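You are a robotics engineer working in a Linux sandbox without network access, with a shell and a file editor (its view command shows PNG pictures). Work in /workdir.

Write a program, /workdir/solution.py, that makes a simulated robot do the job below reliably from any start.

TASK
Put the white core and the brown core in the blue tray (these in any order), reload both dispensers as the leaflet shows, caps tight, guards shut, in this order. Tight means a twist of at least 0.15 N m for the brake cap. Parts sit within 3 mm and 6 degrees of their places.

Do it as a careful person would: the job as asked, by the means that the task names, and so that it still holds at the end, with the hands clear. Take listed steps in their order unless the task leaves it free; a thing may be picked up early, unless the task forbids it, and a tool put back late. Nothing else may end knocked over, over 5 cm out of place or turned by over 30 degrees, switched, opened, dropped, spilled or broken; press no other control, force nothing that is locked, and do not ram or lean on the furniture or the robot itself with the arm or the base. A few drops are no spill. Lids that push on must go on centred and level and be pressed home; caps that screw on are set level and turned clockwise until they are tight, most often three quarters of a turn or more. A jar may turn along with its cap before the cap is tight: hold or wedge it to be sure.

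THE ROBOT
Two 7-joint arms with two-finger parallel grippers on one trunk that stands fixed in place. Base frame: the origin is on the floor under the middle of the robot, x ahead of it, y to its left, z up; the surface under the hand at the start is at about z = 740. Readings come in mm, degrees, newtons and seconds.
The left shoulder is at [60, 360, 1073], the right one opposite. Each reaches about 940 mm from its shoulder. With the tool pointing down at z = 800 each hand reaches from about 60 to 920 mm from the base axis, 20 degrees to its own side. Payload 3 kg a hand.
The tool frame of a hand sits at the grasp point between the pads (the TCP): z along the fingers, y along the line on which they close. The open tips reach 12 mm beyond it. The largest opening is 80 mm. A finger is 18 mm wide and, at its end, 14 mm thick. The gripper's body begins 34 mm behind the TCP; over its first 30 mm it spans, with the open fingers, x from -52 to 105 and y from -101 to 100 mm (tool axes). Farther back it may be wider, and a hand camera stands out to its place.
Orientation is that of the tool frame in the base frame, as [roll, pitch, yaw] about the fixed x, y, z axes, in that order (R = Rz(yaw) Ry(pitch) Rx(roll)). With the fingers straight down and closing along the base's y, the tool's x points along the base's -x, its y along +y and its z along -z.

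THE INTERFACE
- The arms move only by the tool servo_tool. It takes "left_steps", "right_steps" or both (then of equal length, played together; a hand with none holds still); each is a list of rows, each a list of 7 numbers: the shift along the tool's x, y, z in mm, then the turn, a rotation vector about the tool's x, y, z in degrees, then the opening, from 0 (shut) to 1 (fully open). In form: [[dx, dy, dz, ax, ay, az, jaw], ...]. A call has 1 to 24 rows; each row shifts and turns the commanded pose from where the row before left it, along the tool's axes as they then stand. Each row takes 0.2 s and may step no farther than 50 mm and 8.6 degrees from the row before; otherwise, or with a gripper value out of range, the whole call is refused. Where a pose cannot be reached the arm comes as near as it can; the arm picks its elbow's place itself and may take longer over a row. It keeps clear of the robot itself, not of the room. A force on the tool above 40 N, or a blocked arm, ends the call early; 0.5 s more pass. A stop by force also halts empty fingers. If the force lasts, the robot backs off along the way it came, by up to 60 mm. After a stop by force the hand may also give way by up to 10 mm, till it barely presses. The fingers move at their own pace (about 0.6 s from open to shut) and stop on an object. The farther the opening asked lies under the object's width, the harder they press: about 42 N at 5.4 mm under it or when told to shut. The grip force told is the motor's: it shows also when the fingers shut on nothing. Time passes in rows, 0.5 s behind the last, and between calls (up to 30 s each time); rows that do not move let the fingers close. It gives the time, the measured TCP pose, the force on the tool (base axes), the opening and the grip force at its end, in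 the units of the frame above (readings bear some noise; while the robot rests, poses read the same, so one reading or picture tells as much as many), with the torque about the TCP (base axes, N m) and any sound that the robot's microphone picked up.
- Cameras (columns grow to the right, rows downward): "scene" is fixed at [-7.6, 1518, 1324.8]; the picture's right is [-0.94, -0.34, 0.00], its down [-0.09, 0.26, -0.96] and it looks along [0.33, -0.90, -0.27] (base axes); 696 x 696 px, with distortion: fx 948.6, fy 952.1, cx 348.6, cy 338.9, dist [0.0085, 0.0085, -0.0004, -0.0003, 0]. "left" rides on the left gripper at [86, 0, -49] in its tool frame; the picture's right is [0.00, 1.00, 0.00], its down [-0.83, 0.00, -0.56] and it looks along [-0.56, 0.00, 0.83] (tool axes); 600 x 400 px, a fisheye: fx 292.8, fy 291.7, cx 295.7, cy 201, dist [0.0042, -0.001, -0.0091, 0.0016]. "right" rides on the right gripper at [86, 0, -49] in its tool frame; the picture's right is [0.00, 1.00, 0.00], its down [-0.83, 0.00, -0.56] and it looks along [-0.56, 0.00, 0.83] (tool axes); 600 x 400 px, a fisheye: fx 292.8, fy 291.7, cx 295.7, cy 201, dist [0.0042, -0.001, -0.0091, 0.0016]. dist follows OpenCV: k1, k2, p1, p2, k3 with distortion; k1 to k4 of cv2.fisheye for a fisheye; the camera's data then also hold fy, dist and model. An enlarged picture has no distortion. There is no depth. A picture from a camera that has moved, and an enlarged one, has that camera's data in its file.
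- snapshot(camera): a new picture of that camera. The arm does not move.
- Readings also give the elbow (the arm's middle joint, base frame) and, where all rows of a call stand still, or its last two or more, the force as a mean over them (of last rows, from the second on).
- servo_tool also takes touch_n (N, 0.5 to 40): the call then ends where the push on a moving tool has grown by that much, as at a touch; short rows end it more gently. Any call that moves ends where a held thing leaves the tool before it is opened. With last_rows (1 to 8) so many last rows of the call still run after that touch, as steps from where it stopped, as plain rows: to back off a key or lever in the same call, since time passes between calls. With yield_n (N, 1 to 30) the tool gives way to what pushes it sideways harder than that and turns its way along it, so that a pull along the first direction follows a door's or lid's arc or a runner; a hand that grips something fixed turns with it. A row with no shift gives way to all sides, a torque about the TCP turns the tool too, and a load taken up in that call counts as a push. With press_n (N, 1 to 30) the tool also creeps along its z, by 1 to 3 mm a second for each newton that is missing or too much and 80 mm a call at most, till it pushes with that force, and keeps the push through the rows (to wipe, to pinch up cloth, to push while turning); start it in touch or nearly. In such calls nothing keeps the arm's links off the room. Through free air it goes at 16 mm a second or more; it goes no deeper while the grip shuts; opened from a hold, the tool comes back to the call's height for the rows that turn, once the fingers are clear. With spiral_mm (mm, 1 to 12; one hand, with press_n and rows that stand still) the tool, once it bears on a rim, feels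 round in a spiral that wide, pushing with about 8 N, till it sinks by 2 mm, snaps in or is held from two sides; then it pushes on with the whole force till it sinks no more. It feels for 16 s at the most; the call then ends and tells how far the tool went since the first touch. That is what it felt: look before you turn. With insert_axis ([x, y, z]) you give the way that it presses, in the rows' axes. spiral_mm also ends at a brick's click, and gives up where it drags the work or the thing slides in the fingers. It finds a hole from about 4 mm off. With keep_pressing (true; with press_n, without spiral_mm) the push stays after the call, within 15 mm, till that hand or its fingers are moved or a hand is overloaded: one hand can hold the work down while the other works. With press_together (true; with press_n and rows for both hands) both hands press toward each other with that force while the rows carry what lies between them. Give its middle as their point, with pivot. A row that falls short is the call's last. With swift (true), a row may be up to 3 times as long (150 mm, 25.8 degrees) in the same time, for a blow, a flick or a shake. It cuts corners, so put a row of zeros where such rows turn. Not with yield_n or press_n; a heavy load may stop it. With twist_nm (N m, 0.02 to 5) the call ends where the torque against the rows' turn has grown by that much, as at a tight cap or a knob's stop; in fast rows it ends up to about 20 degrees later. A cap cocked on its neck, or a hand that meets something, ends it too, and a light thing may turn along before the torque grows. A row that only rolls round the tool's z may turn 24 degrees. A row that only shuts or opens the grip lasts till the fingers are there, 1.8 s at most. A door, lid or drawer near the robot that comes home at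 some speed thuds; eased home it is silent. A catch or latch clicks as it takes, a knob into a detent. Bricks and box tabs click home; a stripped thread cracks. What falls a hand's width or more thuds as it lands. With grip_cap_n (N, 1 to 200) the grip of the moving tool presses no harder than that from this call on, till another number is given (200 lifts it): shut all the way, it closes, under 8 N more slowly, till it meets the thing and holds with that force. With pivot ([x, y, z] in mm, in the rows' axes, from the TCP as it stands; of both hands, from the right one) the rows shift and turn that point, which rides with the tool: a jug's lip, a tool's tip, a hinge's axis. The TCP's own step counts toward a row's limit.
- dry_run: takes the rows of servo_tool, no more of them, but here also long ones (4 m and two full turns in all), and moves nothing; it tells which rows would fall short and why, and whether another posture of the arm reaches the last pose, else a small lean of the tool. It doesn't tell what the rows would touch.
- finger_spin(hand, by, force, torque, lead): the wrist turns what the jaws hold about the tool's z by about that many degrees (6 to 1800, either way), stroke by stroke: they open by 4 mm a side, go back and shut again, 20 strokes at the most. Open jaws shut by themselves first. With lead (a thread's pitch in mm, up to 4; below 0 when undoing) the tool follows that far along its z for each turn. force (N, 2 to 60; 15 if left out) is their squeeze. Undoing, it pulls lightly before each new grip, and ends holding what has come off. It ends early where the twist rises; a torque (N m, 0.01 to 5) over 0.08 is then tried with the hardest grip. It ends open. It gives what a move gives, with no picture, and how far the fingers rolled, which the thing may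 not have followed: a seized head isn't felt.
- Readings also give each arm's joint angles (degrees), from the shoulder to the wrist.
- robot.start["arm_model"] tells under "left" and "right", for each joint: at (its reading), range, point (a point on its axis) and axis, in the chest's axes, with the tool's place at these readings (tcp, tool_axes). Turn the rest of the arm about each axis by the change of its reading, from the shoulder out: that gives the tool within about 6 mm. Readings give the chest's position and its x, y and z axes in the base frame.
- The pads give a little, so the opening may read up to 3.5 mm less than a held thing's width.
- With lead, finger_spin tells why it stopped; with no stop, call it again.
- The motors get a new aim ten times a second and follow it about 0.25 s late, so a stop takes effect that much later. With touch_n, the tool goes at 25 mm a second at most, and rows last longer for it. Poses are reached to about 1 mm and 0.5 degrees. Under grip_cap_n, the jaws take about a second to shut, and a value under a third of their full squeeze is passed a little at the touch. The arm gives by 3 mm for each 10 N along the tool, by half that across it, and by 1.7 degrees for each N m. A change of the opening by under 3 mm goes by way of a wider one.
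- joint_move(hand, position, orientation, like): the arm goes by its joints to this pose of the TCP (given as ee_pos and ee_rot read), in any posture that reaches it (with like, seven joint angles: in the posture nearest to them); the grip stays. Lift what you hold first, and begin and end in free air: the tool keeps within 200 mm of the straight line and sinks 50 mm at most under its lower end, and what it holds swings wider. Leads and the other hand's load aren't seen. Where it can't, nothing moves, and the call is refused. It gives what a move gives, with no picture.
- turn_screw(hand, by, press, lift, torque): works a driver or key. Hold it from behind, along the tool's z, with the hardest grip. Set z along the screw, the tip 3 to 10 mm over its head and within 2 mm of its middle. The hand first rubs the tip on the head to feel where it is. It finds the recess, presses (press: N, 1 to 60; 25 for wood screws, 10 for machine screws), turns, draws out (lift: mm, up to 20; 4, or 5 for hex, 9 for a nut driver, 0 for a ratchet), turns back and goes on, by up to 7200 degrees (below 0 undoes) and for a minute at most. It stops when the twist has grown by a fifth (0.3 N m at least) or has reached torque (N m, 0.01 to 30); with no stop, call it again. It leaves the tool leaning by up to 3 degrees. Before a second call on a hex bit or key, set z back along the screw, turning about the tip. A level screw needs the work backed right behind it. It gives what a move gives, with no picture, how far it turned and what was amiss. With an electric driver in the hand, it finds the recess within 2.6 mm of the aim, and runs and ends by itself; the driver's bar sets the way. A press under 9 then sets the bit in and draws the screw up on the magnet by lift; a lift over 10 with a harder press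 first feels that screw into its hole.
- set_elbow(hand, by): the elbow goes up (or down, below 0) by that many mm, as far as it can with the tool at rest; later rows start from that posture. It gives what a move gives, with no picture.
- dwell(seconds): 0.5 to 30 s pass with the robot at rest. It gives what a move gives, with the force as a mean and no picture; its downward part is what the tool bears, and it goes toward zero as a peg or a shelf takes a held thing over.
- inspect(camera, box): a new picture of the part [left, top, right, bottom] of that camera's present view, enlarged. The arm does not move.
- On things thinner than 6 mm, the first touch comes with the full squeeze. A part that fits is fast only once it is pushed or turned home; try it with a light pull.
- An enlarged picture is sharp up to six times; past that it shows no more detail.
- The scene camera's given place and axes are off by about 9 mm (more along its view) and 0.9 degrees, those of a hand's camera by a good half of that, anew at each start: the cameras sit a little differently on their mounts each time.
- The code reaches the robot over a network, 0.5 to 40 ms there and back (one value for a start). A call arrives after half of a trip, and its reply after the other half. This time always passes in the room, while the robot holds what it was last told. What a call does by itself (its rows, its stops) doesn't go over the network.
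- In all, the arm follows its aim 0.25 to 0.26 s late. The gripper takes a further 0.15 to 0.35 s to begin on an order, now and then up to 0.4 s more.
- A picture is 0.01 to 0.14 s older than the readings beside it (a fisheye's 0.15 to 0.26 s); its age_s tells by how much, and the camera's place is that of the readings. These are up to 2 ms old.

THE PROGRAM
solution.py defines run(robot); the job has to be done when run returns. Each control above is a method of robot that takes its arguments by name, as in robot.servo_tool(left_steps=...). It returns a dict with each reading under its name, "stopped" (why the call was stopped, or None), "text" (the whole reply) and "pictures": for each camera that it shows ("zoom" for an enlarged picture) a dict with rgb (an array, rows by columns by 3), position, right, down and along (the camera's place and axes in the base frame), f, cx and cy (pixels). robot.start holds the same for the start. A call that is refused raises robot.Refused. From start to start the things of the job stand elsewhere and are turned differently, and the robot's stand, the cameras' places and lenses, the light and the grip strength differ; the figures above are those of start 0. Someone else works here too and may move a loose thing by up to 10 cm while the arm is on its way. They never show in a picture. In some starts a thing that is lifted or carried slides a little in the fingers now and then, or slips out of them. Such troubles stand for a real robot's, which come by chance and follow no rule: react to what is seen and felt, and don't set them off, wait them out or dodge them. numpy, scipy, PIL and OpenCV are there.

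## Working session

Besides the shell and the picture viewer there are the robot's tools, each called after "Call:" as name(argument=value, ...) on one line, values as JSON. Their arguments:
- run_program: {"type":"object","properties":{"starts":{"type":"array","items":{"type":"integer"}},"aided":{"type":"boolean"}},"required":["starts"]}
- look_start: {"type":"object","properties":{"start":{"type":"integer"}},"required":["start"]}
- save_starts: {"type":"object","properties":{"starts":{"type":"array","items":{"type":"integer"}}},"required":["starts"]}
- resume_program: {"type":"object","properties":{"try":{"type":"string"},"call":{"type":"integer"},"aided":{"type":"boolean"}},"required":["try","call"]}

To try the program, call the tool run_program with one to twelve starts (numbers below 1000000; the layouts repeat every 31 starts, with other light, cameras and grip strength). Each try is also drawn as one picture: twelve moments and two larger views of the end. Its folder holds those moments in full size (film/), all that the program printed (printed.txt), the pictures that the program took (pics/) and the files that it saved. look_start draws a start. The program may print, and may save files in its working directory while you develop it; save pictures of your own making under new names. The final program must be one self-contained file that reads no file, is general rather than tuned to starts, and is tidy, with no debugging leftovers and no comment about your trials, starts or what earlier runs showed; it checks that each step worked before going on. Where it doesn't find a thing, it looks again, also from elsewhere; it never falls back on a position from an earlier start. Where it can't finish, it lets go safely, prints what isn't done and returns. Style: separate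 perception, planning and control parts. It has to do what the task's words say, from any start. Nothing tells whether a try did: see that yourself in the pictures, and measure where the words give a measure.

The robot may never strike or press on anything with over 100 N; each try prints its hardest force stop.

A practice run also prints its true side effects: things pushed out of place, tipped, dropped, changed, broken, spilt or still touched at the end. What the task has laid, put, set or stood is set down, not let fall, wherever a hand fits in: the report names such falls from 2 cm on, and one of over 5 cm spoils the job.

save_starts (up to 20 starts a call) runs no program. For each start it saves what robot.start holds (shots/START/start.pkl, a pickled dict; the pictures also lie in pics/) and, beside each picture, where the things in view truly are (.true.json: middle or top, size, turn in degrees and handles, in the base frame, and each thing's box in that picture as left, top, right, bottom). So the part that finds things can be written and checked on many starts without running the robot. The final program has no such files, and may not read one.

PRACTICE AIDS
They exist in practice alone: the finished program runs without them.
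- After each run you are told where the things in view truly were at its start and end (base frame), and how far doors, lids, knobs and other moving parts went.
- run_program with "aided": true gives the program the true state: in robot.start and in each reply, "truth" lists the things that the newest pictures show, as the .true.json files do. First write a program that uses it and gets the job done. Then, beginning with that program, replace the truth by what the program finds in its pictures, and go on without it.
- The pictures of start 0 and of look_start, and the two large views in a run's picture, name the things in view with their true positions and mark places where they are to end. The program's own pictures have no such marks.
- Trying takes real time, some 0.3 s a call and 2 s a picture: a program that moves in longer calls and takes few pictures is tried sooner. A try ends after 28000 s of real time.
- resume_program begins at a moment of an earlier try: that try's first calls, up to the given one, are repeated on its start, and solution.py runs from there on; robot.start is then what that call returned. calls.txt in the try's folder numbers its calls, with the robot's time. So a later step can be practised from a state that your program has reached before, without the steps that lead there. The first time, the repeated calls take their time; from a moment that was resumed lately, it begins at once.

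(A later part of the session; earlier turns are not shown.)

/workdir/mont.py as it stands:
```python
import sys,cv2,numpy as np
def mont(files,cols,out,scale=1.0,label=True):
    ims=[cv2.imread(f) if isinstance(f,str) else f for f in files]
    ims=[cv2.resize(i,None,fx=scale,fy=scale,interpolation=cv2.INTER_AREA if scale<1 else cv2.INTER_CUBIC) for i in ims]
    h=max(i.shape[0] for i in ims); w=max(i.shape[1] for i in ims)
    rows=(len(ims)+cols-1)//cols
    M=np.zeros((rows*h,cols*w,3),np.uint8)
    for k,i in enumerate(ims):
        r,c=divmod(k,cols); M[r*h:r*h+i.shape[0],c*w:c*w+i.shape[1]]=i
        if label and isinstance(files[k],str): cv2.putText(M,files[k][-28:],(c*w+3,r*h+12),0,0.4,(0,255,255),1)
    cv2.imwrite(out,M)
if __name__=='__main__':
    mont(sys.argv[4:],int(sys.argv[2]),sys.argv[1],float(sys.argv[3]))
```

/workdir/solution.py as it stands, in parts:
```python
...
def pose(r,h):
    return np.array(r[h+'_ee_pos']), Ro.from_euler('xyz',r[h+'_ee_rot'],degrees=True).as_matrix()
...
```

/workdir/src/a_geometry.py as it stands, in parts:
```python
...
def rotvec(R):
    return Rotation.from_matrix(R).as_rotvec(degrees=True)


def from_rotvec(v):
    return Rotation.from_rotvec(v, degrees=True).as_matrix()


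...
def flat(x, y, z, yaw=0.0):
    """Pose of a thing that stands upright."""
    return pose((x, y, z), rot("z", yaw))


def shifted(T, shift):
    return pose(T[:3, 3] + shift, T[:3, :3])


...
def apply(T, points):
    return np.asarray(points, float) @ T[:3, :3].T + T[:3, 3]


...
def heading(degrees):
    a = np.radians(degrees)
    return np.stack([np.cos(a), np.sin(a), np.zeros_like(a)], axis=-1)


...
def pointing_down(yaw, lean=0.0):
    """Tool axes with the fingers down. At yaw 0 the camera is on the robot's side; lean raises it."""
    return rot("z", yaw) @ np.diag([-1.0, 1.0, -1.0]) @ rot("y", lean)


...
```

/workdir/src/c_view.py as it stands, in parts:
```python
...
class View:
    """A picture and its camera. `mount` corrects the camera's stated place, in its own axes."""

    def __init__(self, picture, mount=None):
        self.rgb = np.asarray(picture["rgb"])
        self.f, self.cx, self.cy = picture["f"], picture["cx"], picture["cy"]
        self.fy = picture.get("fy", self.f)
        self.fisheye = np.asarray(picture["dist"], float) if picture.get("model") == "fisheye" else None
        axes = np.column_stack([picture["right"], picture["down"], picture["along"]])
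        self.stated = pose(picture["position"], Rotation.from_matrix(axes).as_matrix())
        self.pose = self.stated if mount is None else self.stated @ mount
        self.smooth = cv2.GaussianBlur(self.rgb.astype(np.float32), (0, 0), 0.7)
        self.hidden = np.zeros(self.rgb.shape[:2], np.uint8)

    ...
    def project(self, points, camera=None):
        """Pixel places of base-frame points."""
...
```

```bash
cd /workdir; python3 - <<'E'
s=open('src/c_view.py').read()
s=s.replace('''    """A picture and its camera. `mount` corrects the camera's stated place, in its own axes."""

    def __init__(self, picture, mount=None):''','''    """A hand camera's picture, taken with the tool at pose `tool` and the camera at `mount` on the tool."""

    def __init__(self, picture, tool, mount):''')
s=s.replace('''        axes = np.column_stack([picture["right"], picture["down"], picture["along"]])
        self.stated = pose(picture["position"], Rotation.from_matrix(axes).as_matrix())
        self.pose = self.stated if mount is None else self.stated @ mount
''','''        self.tool, self.pose = tool, tool @ mount
''')
open('src/c_view.py','w').write(s)
E
cat > ex_base.py <<'E'
import pickle
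_a=np.arctan2(.5625,.8268)
NOM=pose([86,0,-49],np.column_stack([[0,1,0],[-np.cos(_a),0,-np.sin(_a)],[-np.sin(_a),0,np.cos(_a)]]))
MOUNT={'right':NOM@pose([1.69,.24,-1.34],from_rotvec([.26,-.07,-.2])),'left':NOM@pose([-.77,.4,.23],from_rotvec([-.38,.24,-.06]))}
np.set_printoptions(precision=2,suppress=True,linewidth=200)
D=[]
class A:
    def __init__(s,robot,h): s.robot,s.h=robot,h; s.take(robot.start); s.jaw=0.0 if s.r[h+'_grasp_force']>3 else min(1,s.r[h+'_width']/80); s.fish=None
    def take(s,r):
        s.r=r; s.T=pose(r[s.h+'_ee_pos'],rot('xyz',r[s.h+'_ee_rot'])); return r
    def say(s,tag=''):
        r,h=s.r,s.h
        extra=[l for l in r['text'].split('\n') if not l.startswith(('left','right','chest','time','truth'))]
        print(tag,f"t={r['time']} p={r[h+'_ee_pos']} r={r[h+'_ee_rot']} F={r[h+'_contact_force']} T={r[h+'_wrist_torque']} w={r[h+'_width']} g={r[h+'_grasp_force']} stop={r['stopped']}",*extra)
    def send(s,rows,**kw): return s.take(s.robot.servo_tool(**{s.h+'_steps':[[float(x) for x in r] for r in rows]},**kw))
    def go(s,T,jaw=None,step=40,still=1,**kw):
        if jaw is not None: s.jaw=jaw
        d=T[:3,3]-s.T[:3,3]; R=s.T[:3,:3]; rv=rotvec(R.T@T[:3,:3])
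        n=int(max(1,np.ceil(np.linalg.norm(d)/step),np.ceil(np.linalg.norm(rv)/8))); rows=[]
        for i in range(n): rows.append([*R.T@d/n,*rv/n,s.jaw]); R=R@from_rotvec(rv/n)
        rows+=[[0,0,0,0,0,0,s.jaw]]*still
        for i in range(0,len(rows),24):
            if s.send(rows[i:i+24],**kw)['stopped']: s.say('STOP'); break
    def fine(s,T,tol=.35):
        es=[]
        for k in range(8):
            e=np.linalg.norm((T[:3,3]-s.T[:3,3])[:2]); es.append(round(e,2))
            if e<tol: break
            s.go(T)
        print('fine',es)
    def up(s,dz,**kw): s.go(shifted(s.T,UP*dz),**kw)
    def fingers(s,j,**kw): s.jaw=j; s.send([[0,0,0,0,0,0,j]]*2,**kw)
    def shot(s,p,rad,tag=''):
        v=View(dict(rgb=np.zeros((400,600,3),np.uint8),f=292.8,fy=291.7,cx=295.7,cy=201.,model='fisheye',dist=[0.0042,-0.001,-0.0091,0.0016]),s.T,MOUNT[s.h])
        u=v.project(np.array(p,float)); hp=292*np.arctan(rad/np.linalg.norm(v.eye-p))
        box=[int(max(0,u[0]-hp)),int(max(0,u[1]-hp)),int(min(600,u[0]+hp)),int(min(400,u[1]+hp))]
        r=s.robot.inspect(camera=s.h,box=box); D.append(dict(h=s.h,tag=tag,pic=r['pictures']['zoom'],T=s.T.copy(),w=s.r[s.h+'_width'],truth=r.get('truth'))); pickle.dump(D,open('D.pkl','wb'))
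    def look(s,p,dist,yaw,lean,rad,tag=''):
        R=pointing_down(yaw,lean); a=R@[-np.sin(np.radians(20)),0,np.cos(np.radians(20))]
        s.go(pose(np.array(p)-a*dist-R@NOM[:3,3],R),still=2); s.shot(p,rad,tag)
def P(p,yaw,lean=0): return pose(p,pointing_down(yaw,lean))
E
cat > ex.py <<'E'
def run(robot):
    L,R=A(robot,'left'),A(robot,'right')
    R.go(P([450,-400,1000],0))
    hub=np.array([520.1,263.4,740]); g=hub+heading(32.)*40.2+UP*40
    L.go(P(g+UP*60,-58),jaw=.2); L.fine(P(g+UP*60,-58)); L.shot(hub+UP*48,65,'hover core')
    L.go(P(g,-58),touch_n=4); L.say('down')
    L.fingers(0); L.say('grip')
    L.up(45,step=10); L.say('lift'); L.shot(hub+UP*93,65,'held core')
    L.go(P([700,-245,830],-58)); L.say('carry')
    L.go(P([700,-245,775],-58),touch_n=3); L.say('set')
    L.fingers(.2); L.up(100)
    L.go(P([560,260,950],0),jaw=1)
    c=apply(flat(*hub,122),[40,-10,25])
    for yaw,lean,dist in ((0,20,260),(0,-20,260),(70,-15,260),(-70,-15,260),(-140,-15,260),(-180,-5,260),(-100,15,260)): L.look(c,dist,yaw,lean,100,'disp')
    L.look(hub+UP*30,200,0,20,50,'hub'); L.look(hub+UP*30,200,32,-25,50,'hub')
    g=hub+UP*40
    L.go(P(g+UP*100,-58),jaw=.3)
    L.go(P(g+UP*50,-58)); L.fine(P(g+UP*50,-58)); L.shot(hub+UP*30,70,'hover disp')
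    L.go(P(g,-58),touch_n=4); L.say('down')
    L.fingers(0); L.say('grip')
    L.up(80,step=15); L.say('lift'); L.shot(L.T[:3,3]-UP*15,90,'held disp')
    L.go(P([600,200,870],-120)); n=np.array([643.2,55.3,792.])
    L.go(P(n+UP*60,180)); L.go(P(n+UP*15,180)); L.fine(P(n+UP*15,180)); L.shot(L.T[:3,3]-UP*15,90,'held disp')
    L.go(P(n-UP*3,180),touch_n=5,step=3); L.say('set')
    L.fingers(.3); L.say('open'); L.up(100)
    L.look([690,40,770],260,-90,0,100,'placed')
E
cat src/*.py ex_base.py ex.py > solution.py
```

```text
(no output)
```

Call:
run_program(starts=[0], aided=true)

```text
start 0: the program ran to its end; ended at 80 s after 56 calls; force stops 0; side effects: white core was let fall 4 cm into its place; picture: runs/009_start0/film.png
truly, at the start (base frame, mm): white core middle [520.0, 263.0, 770.0], turned -128.0 degrees; scrap tray top [644.0, -443.0, 744.0], turned -86.0 degrees; brown core middle [441.0, -454.0, 770.0], turned -81.0 degrees; orange hand dispenser middle [496.0, 302.0, 770.0], turned 32.0 degrees; pressure roller middle [562.0, 32.0, 748.0], turned 88.0 degrees; yellow refill roll middle [504.0, -150.0, 757.0], turned 90.0 degrees; teal hand dispenser middle [434.0, -409.0, 770.0], turned 9.0 degrees; pressure roller middle [459.0, -239.0, 772.0], turned -68.0 degrees; red refill roll middle [485.0, 11.0, 757.0], turned -81.0 degrees; brake cap middle [823.0, 240.0, 751.0], turned 174.0 degrees; brake cap middle [684.0, 218.0, 751.0], turned 122.0 degrees; teal hand dispenser guard middle [506.0, -345.0, 770.0], turned to 70.0 degrees (shut 14.0, open 70.0); blue tray middle [644.0, -443.0, 755.0], turned -86.0 degrees; orange hand dispenser guard middle [539.0, 389.0, 770.0], turned to 70.0 degrees (shut 14.0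, open 70.0); leaflet middle [890.0, -83.0, 873.0], turned -90.0 degrees
truly, at the end (base frame, mm): white core middle [647.0, -181.0, 774.0], turned -128.0 degrees; scrap tray top [644.0, -443.0, 744.0], turned -86.0 degrees; brown core middle [441.0, -454.0, 770.0], turned -81.0 degrees; orange hand dispenser middle [528.0, -23.0, 771.0], turned -94.0 degrees; pressure roller middle [568.0, -15.0, 748.0], turned 127.0 degrees; yellow refill roll middle [505.0, -160.0, 757.0], turned 93.0 degrees; teal hand dispenser middle [434.0, -409.0, 770.0], turned 9.0 degrees; pressure roller middle [459.0, -239.0, 772.0], turned -68.0 degrees; red refill roll middle [472.0, -45.0, 757.0], turned -93.0 degrees; brake cap middle [823.0, 240.0, 751.0], turned 174.0 degrees; brake cap middle [684.0, 218.0, 751.0], turned 122.0 degrees; teal hand dispenser guard middle [506.0, -345.0, 770.0], turned to 70.0 degrees (shut 14.0, open 70.0); leaflet middle [890.0, -83.0, 873.0], turned -90.0 degrees; orange hand dispenser guard middle [477.0, -95.0, 804.0], turned to 66.0 degrees (shut 14.0, open 70.0); blue tray middle [644.0, -443.0, 755.0], turned -86.0 degrees
truly, parts that move: teal hand dispenser guard turns from 14 (shut) to 70 (open) degrees: 70 at the start, 70 to 70 on the way, 70 at the end; orange hand dispenser guard turns from 14 (shut) to 70 (open) degrees: 70 at the start, 66 to 70 on the way, 66 at the end
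fine [np.float64(0.41), np.float64(0.71), np.float64(0.57), np.float64(0.41), np.float64(0.32)]
down t=10.9 p=[554.2, 285.1, 779.7] r=[179.7, -0.2, 122.2] F=[0.2, 0.6, -0.3] T=[0.02, -0.01, -0.02] w=15.6 g=0.0 stop=None
grip t=12.2 p=[554.2, 285.0, 780.1] r=[179.8, -0.2, 121.8] F=[-0.9, 0.4, 0.6] T=[-0.05, 0.05, 0.0] w=4.7 g=42.0 stop=None
lift t=14.0 p=[554.1, 285.1, 824.8] r=[179.7, -0.2, 121.8] F=[0.5, 1.1, -0.3] T=[0.01, 0.0, -0.01] w=4.7 g=42.0 stop=None
carry t=17.6 p=[676.8, -158.7, 828.7] r=[179.7, 0.0, 121.9] F=[-0.3, -0.3, -0.4] T=[-0.01, 0.0, 0.01] w=4.7 g=42.0 stop=None
set t=18.3 p=[676.1, -159.1, 828.0] r=[179.7, 0.1, 121.9] F=[0.3, -0.4, -0.5] T=[0.01, 0.01, 0.01] w=4.7 g=42.1 stop=None
fine [np.float64(0.81), np.float64(1.08), np.float64(0.7), np.float64(1.0), np.float64(0.51), np.float64(0.67), np.float64(0.14)]
down t=62.4 p=[520.3, 262.8, 779.7] r=[179.9, 0.3, 121.9] F=[0.5, -0.3, -1.0] T=[0.01, 0.01, 0.03] w=23.8 g=0.2 stop=None
grip t=63.8 p=[520.3, 262.8, 779.7] r=[179.9, 0.3, 121.9] F=[0.8, 0.3, 0.0] T=[0.02, -0.01, 0.02] w=0.0 g=32.6 stop=None
lift t=65.7 p=[519.5, 263.6, 858.4] r=[179.9, 0.3, 121.9] F=[-0.5, 0.1, 0.3] T=[0.0, 0.03, -0.01] w=0.0 g=32.3 stop=None
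fine [np.float64(0.22)]
set t=73.8 p=[643.3, 55.2, 787.4] r=[-179.6, -0.1, -0.1] F=[1.3, 0.1, 0.3] T=[0.03, -0.02, 0.03] w=0.0 g=32.2 stop=None
open t=75.3 p=[643.4, 55.3, 787.4] r=[-179.8, 0.4, -0.1] F=[0.1, 0.7, -0.4] T=[0.04, 0.04, -0.03] w=24.2 g=0.1 stop=None
```

```bash
cd /workdir; Z=(runs/009_start0/pics/*zoom.png); python3 mont.py v/a.png 4 0.8 ${Z[@]}
```

```text
(no output)
```

View /workdir/v/a.png

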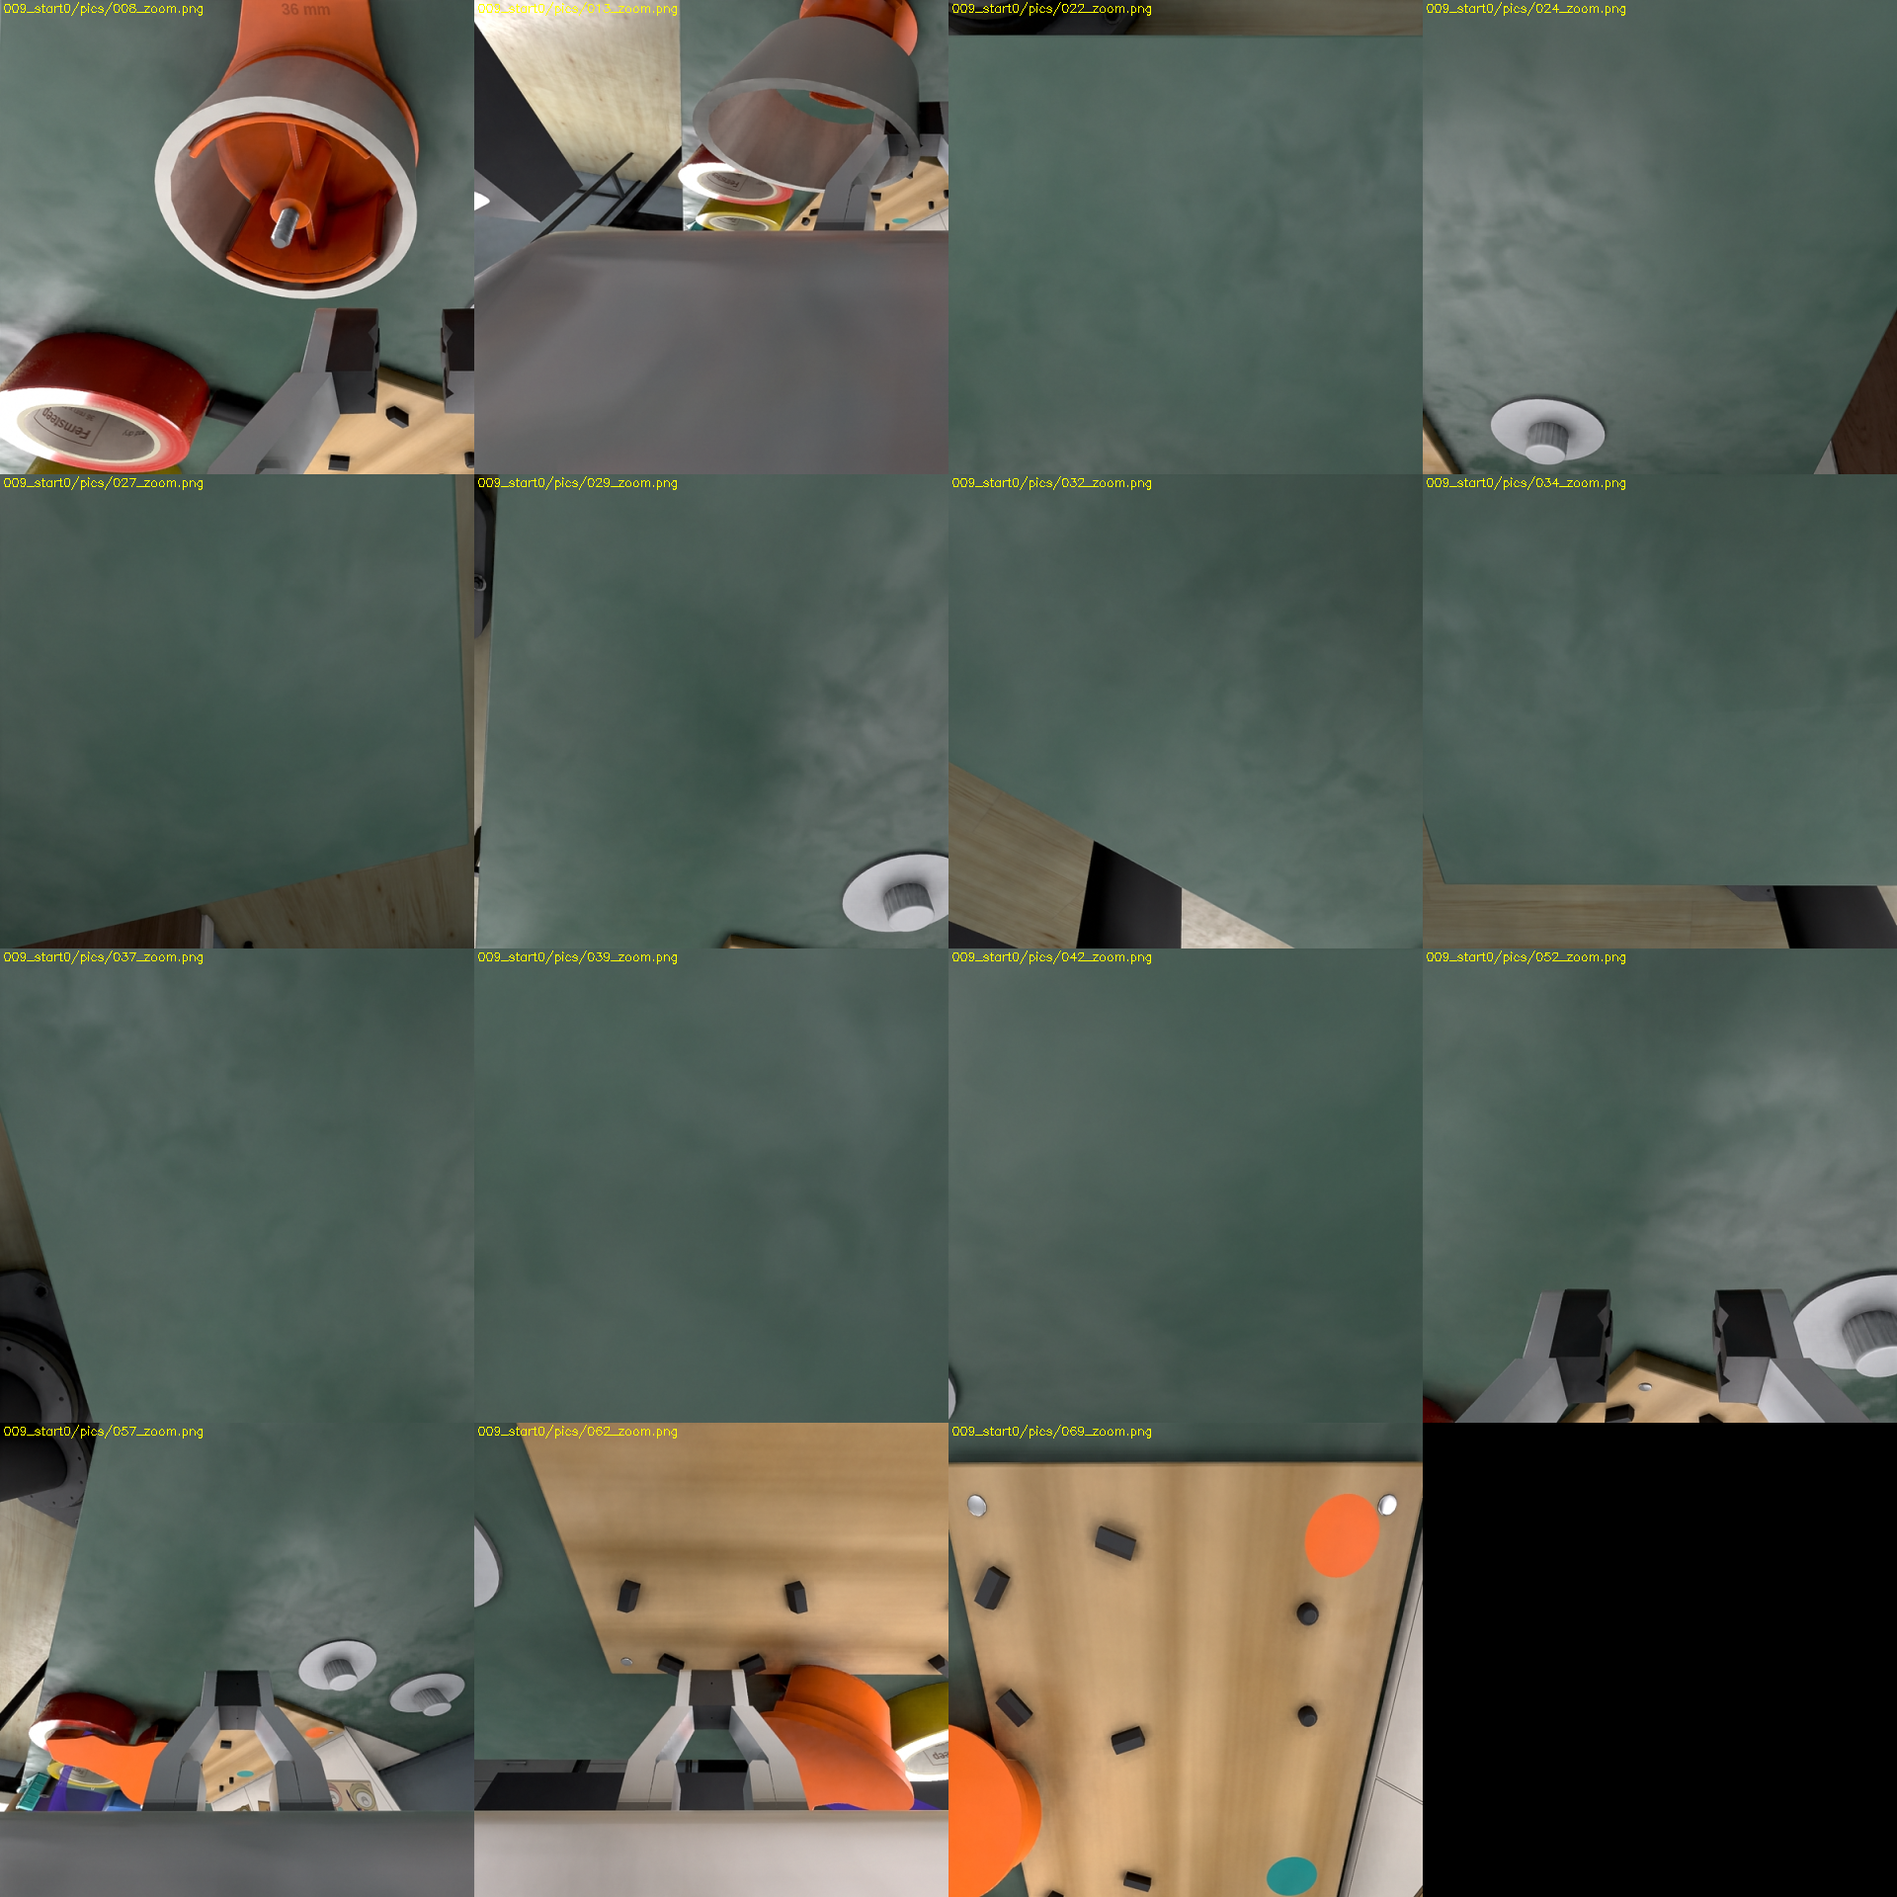

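```bash
cd /workdir; ls; ls runs; wc -l src/*.py dev.py ex_base.py ex.py; cat src/a_geometry.py
```

```text
base.py
cal0.pkl
dev.py
ex.py
ex_base.py
mont.py
pics
runs
shots
solution.py
src
start0
t1.py
t2.py
t3.py
t4.py
t5.py
v
003_start0
004_start0
005_start0
006_start0
007_start0
008_start0
009_start0
  114 src/a_geometry.py
   78 src/c_view.py
  136 src/d_edges.py
   61 dev.py
   41 ex_base.py
   26 ex.py
  456 total
"""Reload two hand tape dispensers as the leaflet shows.

Parts of this file: geometry and part models, perception, planning, control, the job.
Lengths are in mm and angles in degrees; a pose is a 4 x 4 matrix in the base frame.
"""
import cv2
import numpy as np
from scipy.optimize import least_squares
from scipy.spatial.transform import Rotation

# ======================================================================== geometry

UP = np.array([0.0, 0.0, 1.0])


class Trouble(Exception):
    """A step did not work out; it may be tried again."""


def rot(axis, degrees):
    return Rotation.from_euler(axis, degrees, degrees=True).as_matrix()


def rotvec(R):
    return Rotation.from_matrix(R).as_rotvec(degrees=True)


def from_rotvec(v):
    return Rotation.from_rotvec(v, degrees=True).as_matrix()


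def pose(p=(0, 0, 0), R=None):
    T = np.eye(4)
    T[:3, 3] = p
    if R is not None:
        T[:3, :3] = R
    return T


def flat(x, y, z, yaw=0.0):
    """Pose of a thing that stands upright."""
    return pose((x, y, z), rot("z", yaw))


def shifted(T, shift):
    return pose(T[:3, 3] + shift, T[:3, :3])


def inv(T):
    return pose(-T[:3, :3].T @ T[:3, 3], T[:3, :3].T)


def apply(T, points):
    return np.asarray(points, float) @ T[:3, :3].T + T[:3, 3]


def unit(v):
    v = np.asarray(v, float)
    return v / np.maximum(np.linalg.norm(v, axis=-1, keepdims=True), 1e-9)


def wrap(degrees):
    return (degrees + 180.0) % 360.0 - 180.0


def heading(degrees):
    a = np.radians(degrees)
    return np.stack([np.cos(a), np.sin(a), np.zeros_like(a)], axis=-1)


def bearing(v):
    return float(np.degrees(np.arctan2(v[1], v[0])))


def yaw_of(T):
    return bearing(T[:3, 0])


def angle_between(a, b):
    return float(np.degrees(np.arccos(np.clip(unit(a) @ unit(b), -1, 1))))


def tilt_of(T):
    return angle_between(T[:3, 2], UP)


def gap_xy(a, b):
    return float(np.linalg.norm(np.asarray(a)[:2] - np.asarray(b)[:2]))


def turn_between(a, b):
    """The smallest rotation that takes direction a to direction b."""
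    return from_rotvec(unit(np.cross(a, b)) * angle_between(a, b))


def pointing_down(yaw, lean=0.0):
    """Tool axes with the fingers down. At yaw 0 the camera is on the robot's side; lean raises it."""
    return rot("z", yaw) @ np.diag([-1.0, 1.0, -1.0]) @ rot("y", lean)


def ring(radius, z, count=48, start=0.0, end=360.0, centre=(0, 0)):
    a = np.linspace(start, end, count, endpoint=(end - start) < 360)
    return heading(a) * radius + [centre[0], centre[1], z]


def prism(outline, z0, z1):
    outline = np.asarray(outline, float)[:, :2]
    return np.vstack([np.c_[outline, np.full(len(outline), z)] for z in (z0, z1)])


def rectangle(length, width, centre=(0, 0), yaw=0.0):
    corners = np.array([[1, 1, 0], [-1, 1, 0], [-1, -1, 0], [1, -1, 0]]) * [length / 2, width / 2, 0]
    return apply(flat(centre[0], centre[1], 0, yaw), corners)[:, :2]
```

```bash
cd /workdir; cat src/c_view.py src/d_edges.py
```

```text
# ======================================================================== perception: pictures


class View:
    """A hand camera's picture, taken with the tool at pose `tool` and the camera at `mount` on the tool."""

    def __init__(self, picture, tool, mount):
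        self.rgb = np.asarray(picture["rgb"])
        self.f, self.cx, self.cy = picture["f"], picture["cx"], picture["cy"]
        self.fy = picture.get("fy", self.f)
        self.fisheye = np.asarray(picture["dist"], float) if picture.get("model") == "fisheye" else None
        self.tool, self.pose = tool, tool @ mount
        self.smooth = cv2.GaussianBlur(self.rgb.astype(np.float32), (0, 0), 0.7)
        self.hidden = np.zeros(self.rgb.shape[:2], np.uint8)

    @property
    def eye(self):
        return self.pose[:3, 3]

    def project(self, points, camera=None):
        """Pixel places of base-frame points."""
        q = apply(inv(self.pose if camera is None else camera), points)
        if self.fisheye is None:
            scale = 1.0 / np.maximum(q[..., 2], 1.0)
        else:
            r = np.maximum(np.hypot(q[..., 0], q[..., 1]), 1e-9)
            t = np.arctan2(r, q[..., 2])
            scale = t * (1 + sum(k * t ** (2 * i + 2) for i, k in enumerate(self.fisheye))) / r
        return np.stack([self.cx + self.f * q[..., 0] * scale, self.cy + self.fy * q[..., 1] * scale], -1)

    def rays(self, pixels):
        xy = (np.asarray(pixels, float) - [self.cx, self.cy]) / [self.f, self.fy]
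        if self.fisheye is None:
            d = np.concatenate([xy, np.ones_like(xy[..., :1])], -1)
        else:
            r = np.maximum(np.linalg.norm(xy, axis=-1, keepdims=True), 1e-9)
            t = r
            for _ in range(5):
                t = r / (1 + sum(k * t ** (2 * i + 2) for i, k in enumerate(self.fisheye)))
            d = np.concatenate([xy / r * np.sin(t), np.cos(t)], -1)
        return unit(d) @ self.pose[:3, :3].T

    def at_height(self, pixels, z):
        d = self.rays(pixels)
        return self.eye + d * ((z - self.eye[2]) / d[..., 2:3])

    def shows(self, pixels, margin=2):
        """Which of these pixel places lie in the picture and are not covered by the hand."""
        h, w = self.hidden.shape
        u, v = pixels[..., 0], pixels[..., 1]
        ok = (u >= margin) & (u < w - 1 - margin) & (v >= margin) & (v < h - 1 - margin)
        return ok & (self.hidden[np.clip(v, 0, h - 1).astype(int), np.clip(u, 0, w - 1).astype(int)] == 0)

    def sample(self, pixels, image=None):
        grid = np.asarray(pixels, np.float32)
        return cv2.remap(self.smooth if image is None else image, grid[..., 0], grid[..., 1],
                         cv2.INTER_LINEAR, borderMode=cv2.BORDER_REPLICATE)


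class TopView:
    """A picture redrawn as a map of the level plane at height z: rows along x, columns along y."""

    def __init__(self, view, z, low, high, step):
        self.low, self.step, self.z = np.asarray(low, float)[:2], step, z
        x, y = np.meshgrid(np.arange(low[0], high[0], step), np.arange(low[1], high[1], step), indexing="ij")
        self.points = np.dstack([x, y, np.full_like(x, z)])
        pixels = view.project(self.points)
        self.rgb = view.sample(pixels)
        self.seen = view.shows(pixels)

    def place(self, row, column):
        return np.array([*(self.low + np.array([row, column]) * self.step), self.z])

    def cell(self, points):
        """(column, row) of base-frame points."""
        return ((np.asarray(points)[..., :2] - self.low) / self.step)[..., ::-1]


# ======================================================================== perception: fitting edges
# A model is a function (pose, view) -> list of Edges. Edge points are in the thing's own frame and
# run counterclockwise round the side that `cue` rates higher; with no cue any change of colour counts.


class Edges:
    def __init__(self, points, ahead, cue=None):
        self.points, self.ahead, self.cue = points, ahead, cue

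    def only(self, keep):
        return Edges(self.points[keep], self.ahead[keep], self.cue)


def darkness(rgb):
    return -rgb.mean(-1)


def brightness(rgb):
    return rgb.mean(-1)


def arc(radius, z, cue=None, start=0.0, end=360.0, centre=(0, 0), hole=False):
    count = int(max(16, radius * 2.5) * (end - start) / 360) + 2
    turn = -0.5 if hole else 0.5
    return Edges(ring(radius, z, count, start, end, centre),
                 ring(radius, z, count, start + turn, end + turn, centre), cue)


def lines(corners, cue=None, closed=True, spacing=2.0, trim=0.7):
    corners = np.asarray(corners, float)
    points, ahead = [np.zeros((0, 3))], [np.zeros((0, 3))]
    for a, b in zip(corners if closed else corners[:-1], np.roll(corners, -1, 0)):
        length = np.linalg.norm(b - a)
        count = max(1, int(length / spacing))
        along = np.linspace(trim, length - trim, count) if count > 1 else np.array([length / 2])
        points.append(a + along[:, None] * unit(b - a))
        ahead.append(points[-1] + 0.2 * unit(b - a))
    return Edges(np.vstack(points), np.vstack(ahead), cue)


def outline(vertices, T, view, cue=None, spacing=2.0):
    """The edges that a convex solid shows against its background."""
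    hull = cv2.convexHull(view.project(apply(T, vertices)).astype(np.float32), clockwise=True, returnPoints=False)
    return lines(vertices[hull[:, 0]], cue, spacing=spacing)


def unhidden(edges, solids, T, view, margin=2.0):
    """Those edge points that lie outside the outlines of some convex solids of the same thing."""
    pixels = view.project(apply(T, edges.points))
    keep = np.ones(len(pixels), bool)
    for vertices in solids:
        hull = cv2.convexHull(view.project(apply(T, vertices)).astype(np.float32))[:, 0].astype(float)
        side = unit(np.roll(hull, -1, 0) - hull)
        offset = pixels[:, None] - hull
        keep &= (side[:, 0] * offset[..., 1] - side[:, 1] * offset[..., 0]).min(1) < -margin
    return edges.only(keep)


def find_edges(view, T, edges, reach, least=7.0):
    """Search across the drawn edges, `reach` pixels each way: (points, pixels, normals, number tried)."""
    a, b = view.project(apply(T, edges.points)), view.project(apply(T, edges.ahead))
    keep = view.shows(a, 4)
    points, a, along = edges.points[keep], a[keep], unit(b - a)[keep]
    if not len(a):
        return points, a, a, 0
    normal = np.stack([-along[:, 1], along[:, 0]], -1)
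    s = np.arange(-reach - 2, reach + 2.01, 0.5)
    line = a[:, None] + s[None, :, None] * normal[:, None]
    profile = sum(view.sample(line + k * along[:, None]) for k in (-1.5, 0, 1.5)) / 3
    if edges.cue is None:
        step = np.linalg.norm(profile[:, :-4] - profile[:, 4:], axis=-1) / np.sqrt(3)
    else:
        value = edges.cue(profile)
        step = value[:, :-4] - value[:, 4:]
    s = s[2:-2]
    left, mid, right = step[:, :-2], step[:, 1:-1], step[:, 2:]
    peaks = np.where((mid >= left) & (mid > right) & (mid > least), np.sqrt(np.maximum(mid, 0)), 0)
    best = np.argmax(peaks * np.exp(-(s[1:-1] / (1.5 * reach)) ** 2), 1)
    i = np.arange(len(a))
    bend = np.minimum(left[i, best] - 2 * mid[i, best] + right[i, best], -1e-6)
    offset = s[1:-1][best] + 0.25 * (left[i, best] - right[i, best]) / bend
    found = peaks[i, best] > 0
    return points[found], (a + offset[:, None] * normal)[found], normal[found], len(a)


class Fit:
    """Result of a fit: parameters, the share of drawn edge points that met an edge, and how many did."""

    def __init__(self, x, share, count):
        self.x, self.share, self.count, self.pose = x, share, count, None


def fit_edges(views, model, place, slack, reaches, camera=None):
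    """Fit parameters x, which start at zero and are held loosely to it within `slack`.

    place(x) is the thing's pose; camera(x, view), if given, is the pose of a view's camera.
    """
    slack = np.asarray(slack, float)
    x = np.zeros(len(slack))
    for reach in reaches:
        matches, tried = [], 0
        for view in views:
            if camera is not None:
                view.pose = camera(x, view)
            found = [find_edges(view, place(x), edges, reach) for edges in model(place(x), view)]
            tried += sum(f[3] for f in found)
            matches.append([view] + [np.vstack([f[k] for f in found]) for k in range(3)])

        def misses(y):
            T = place(y)
            return np.concatenate([((v.project(apply(T, p), camera and camera(y, v)) - u) * n).sum(1)
                                   for v, p, u, n in matches])

        if sum(len(m[1]) for m in matches) < 12:
            return Fit(x, 0.0, 0)
        x = least_squares(lambda y: np.r_[misses(y), y / slack], x, loss="cauchy", x_scale=slack,
                          f_scale=max(0.6, reach / 5), max_nfev=25).x
    count = int((np.abs(misses(x)) < 1.3).sum())
    return Fit(x, count / max(tried, 1), count)


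def fit_pose(views, model, guess, slack, reaches=(14, 8, 4, 3)):
    """Refine a pose. slack: how far it may be off in x, y, z and in turns about them; 0 fixes it."""
    slack = np.asarray(slack, float)
    free = slack > 0

    def place(x):
        full = np.zeros(6)
        full[free] = x
        return pose(guess[:3, 3] + full[:3], from_rotvec(full[3:]) @ guess[:3, :3])

    fit = fit_edges(views, model, place, slack[free], reaches)
    fit.pose = place(fit.x)
    return fit
```

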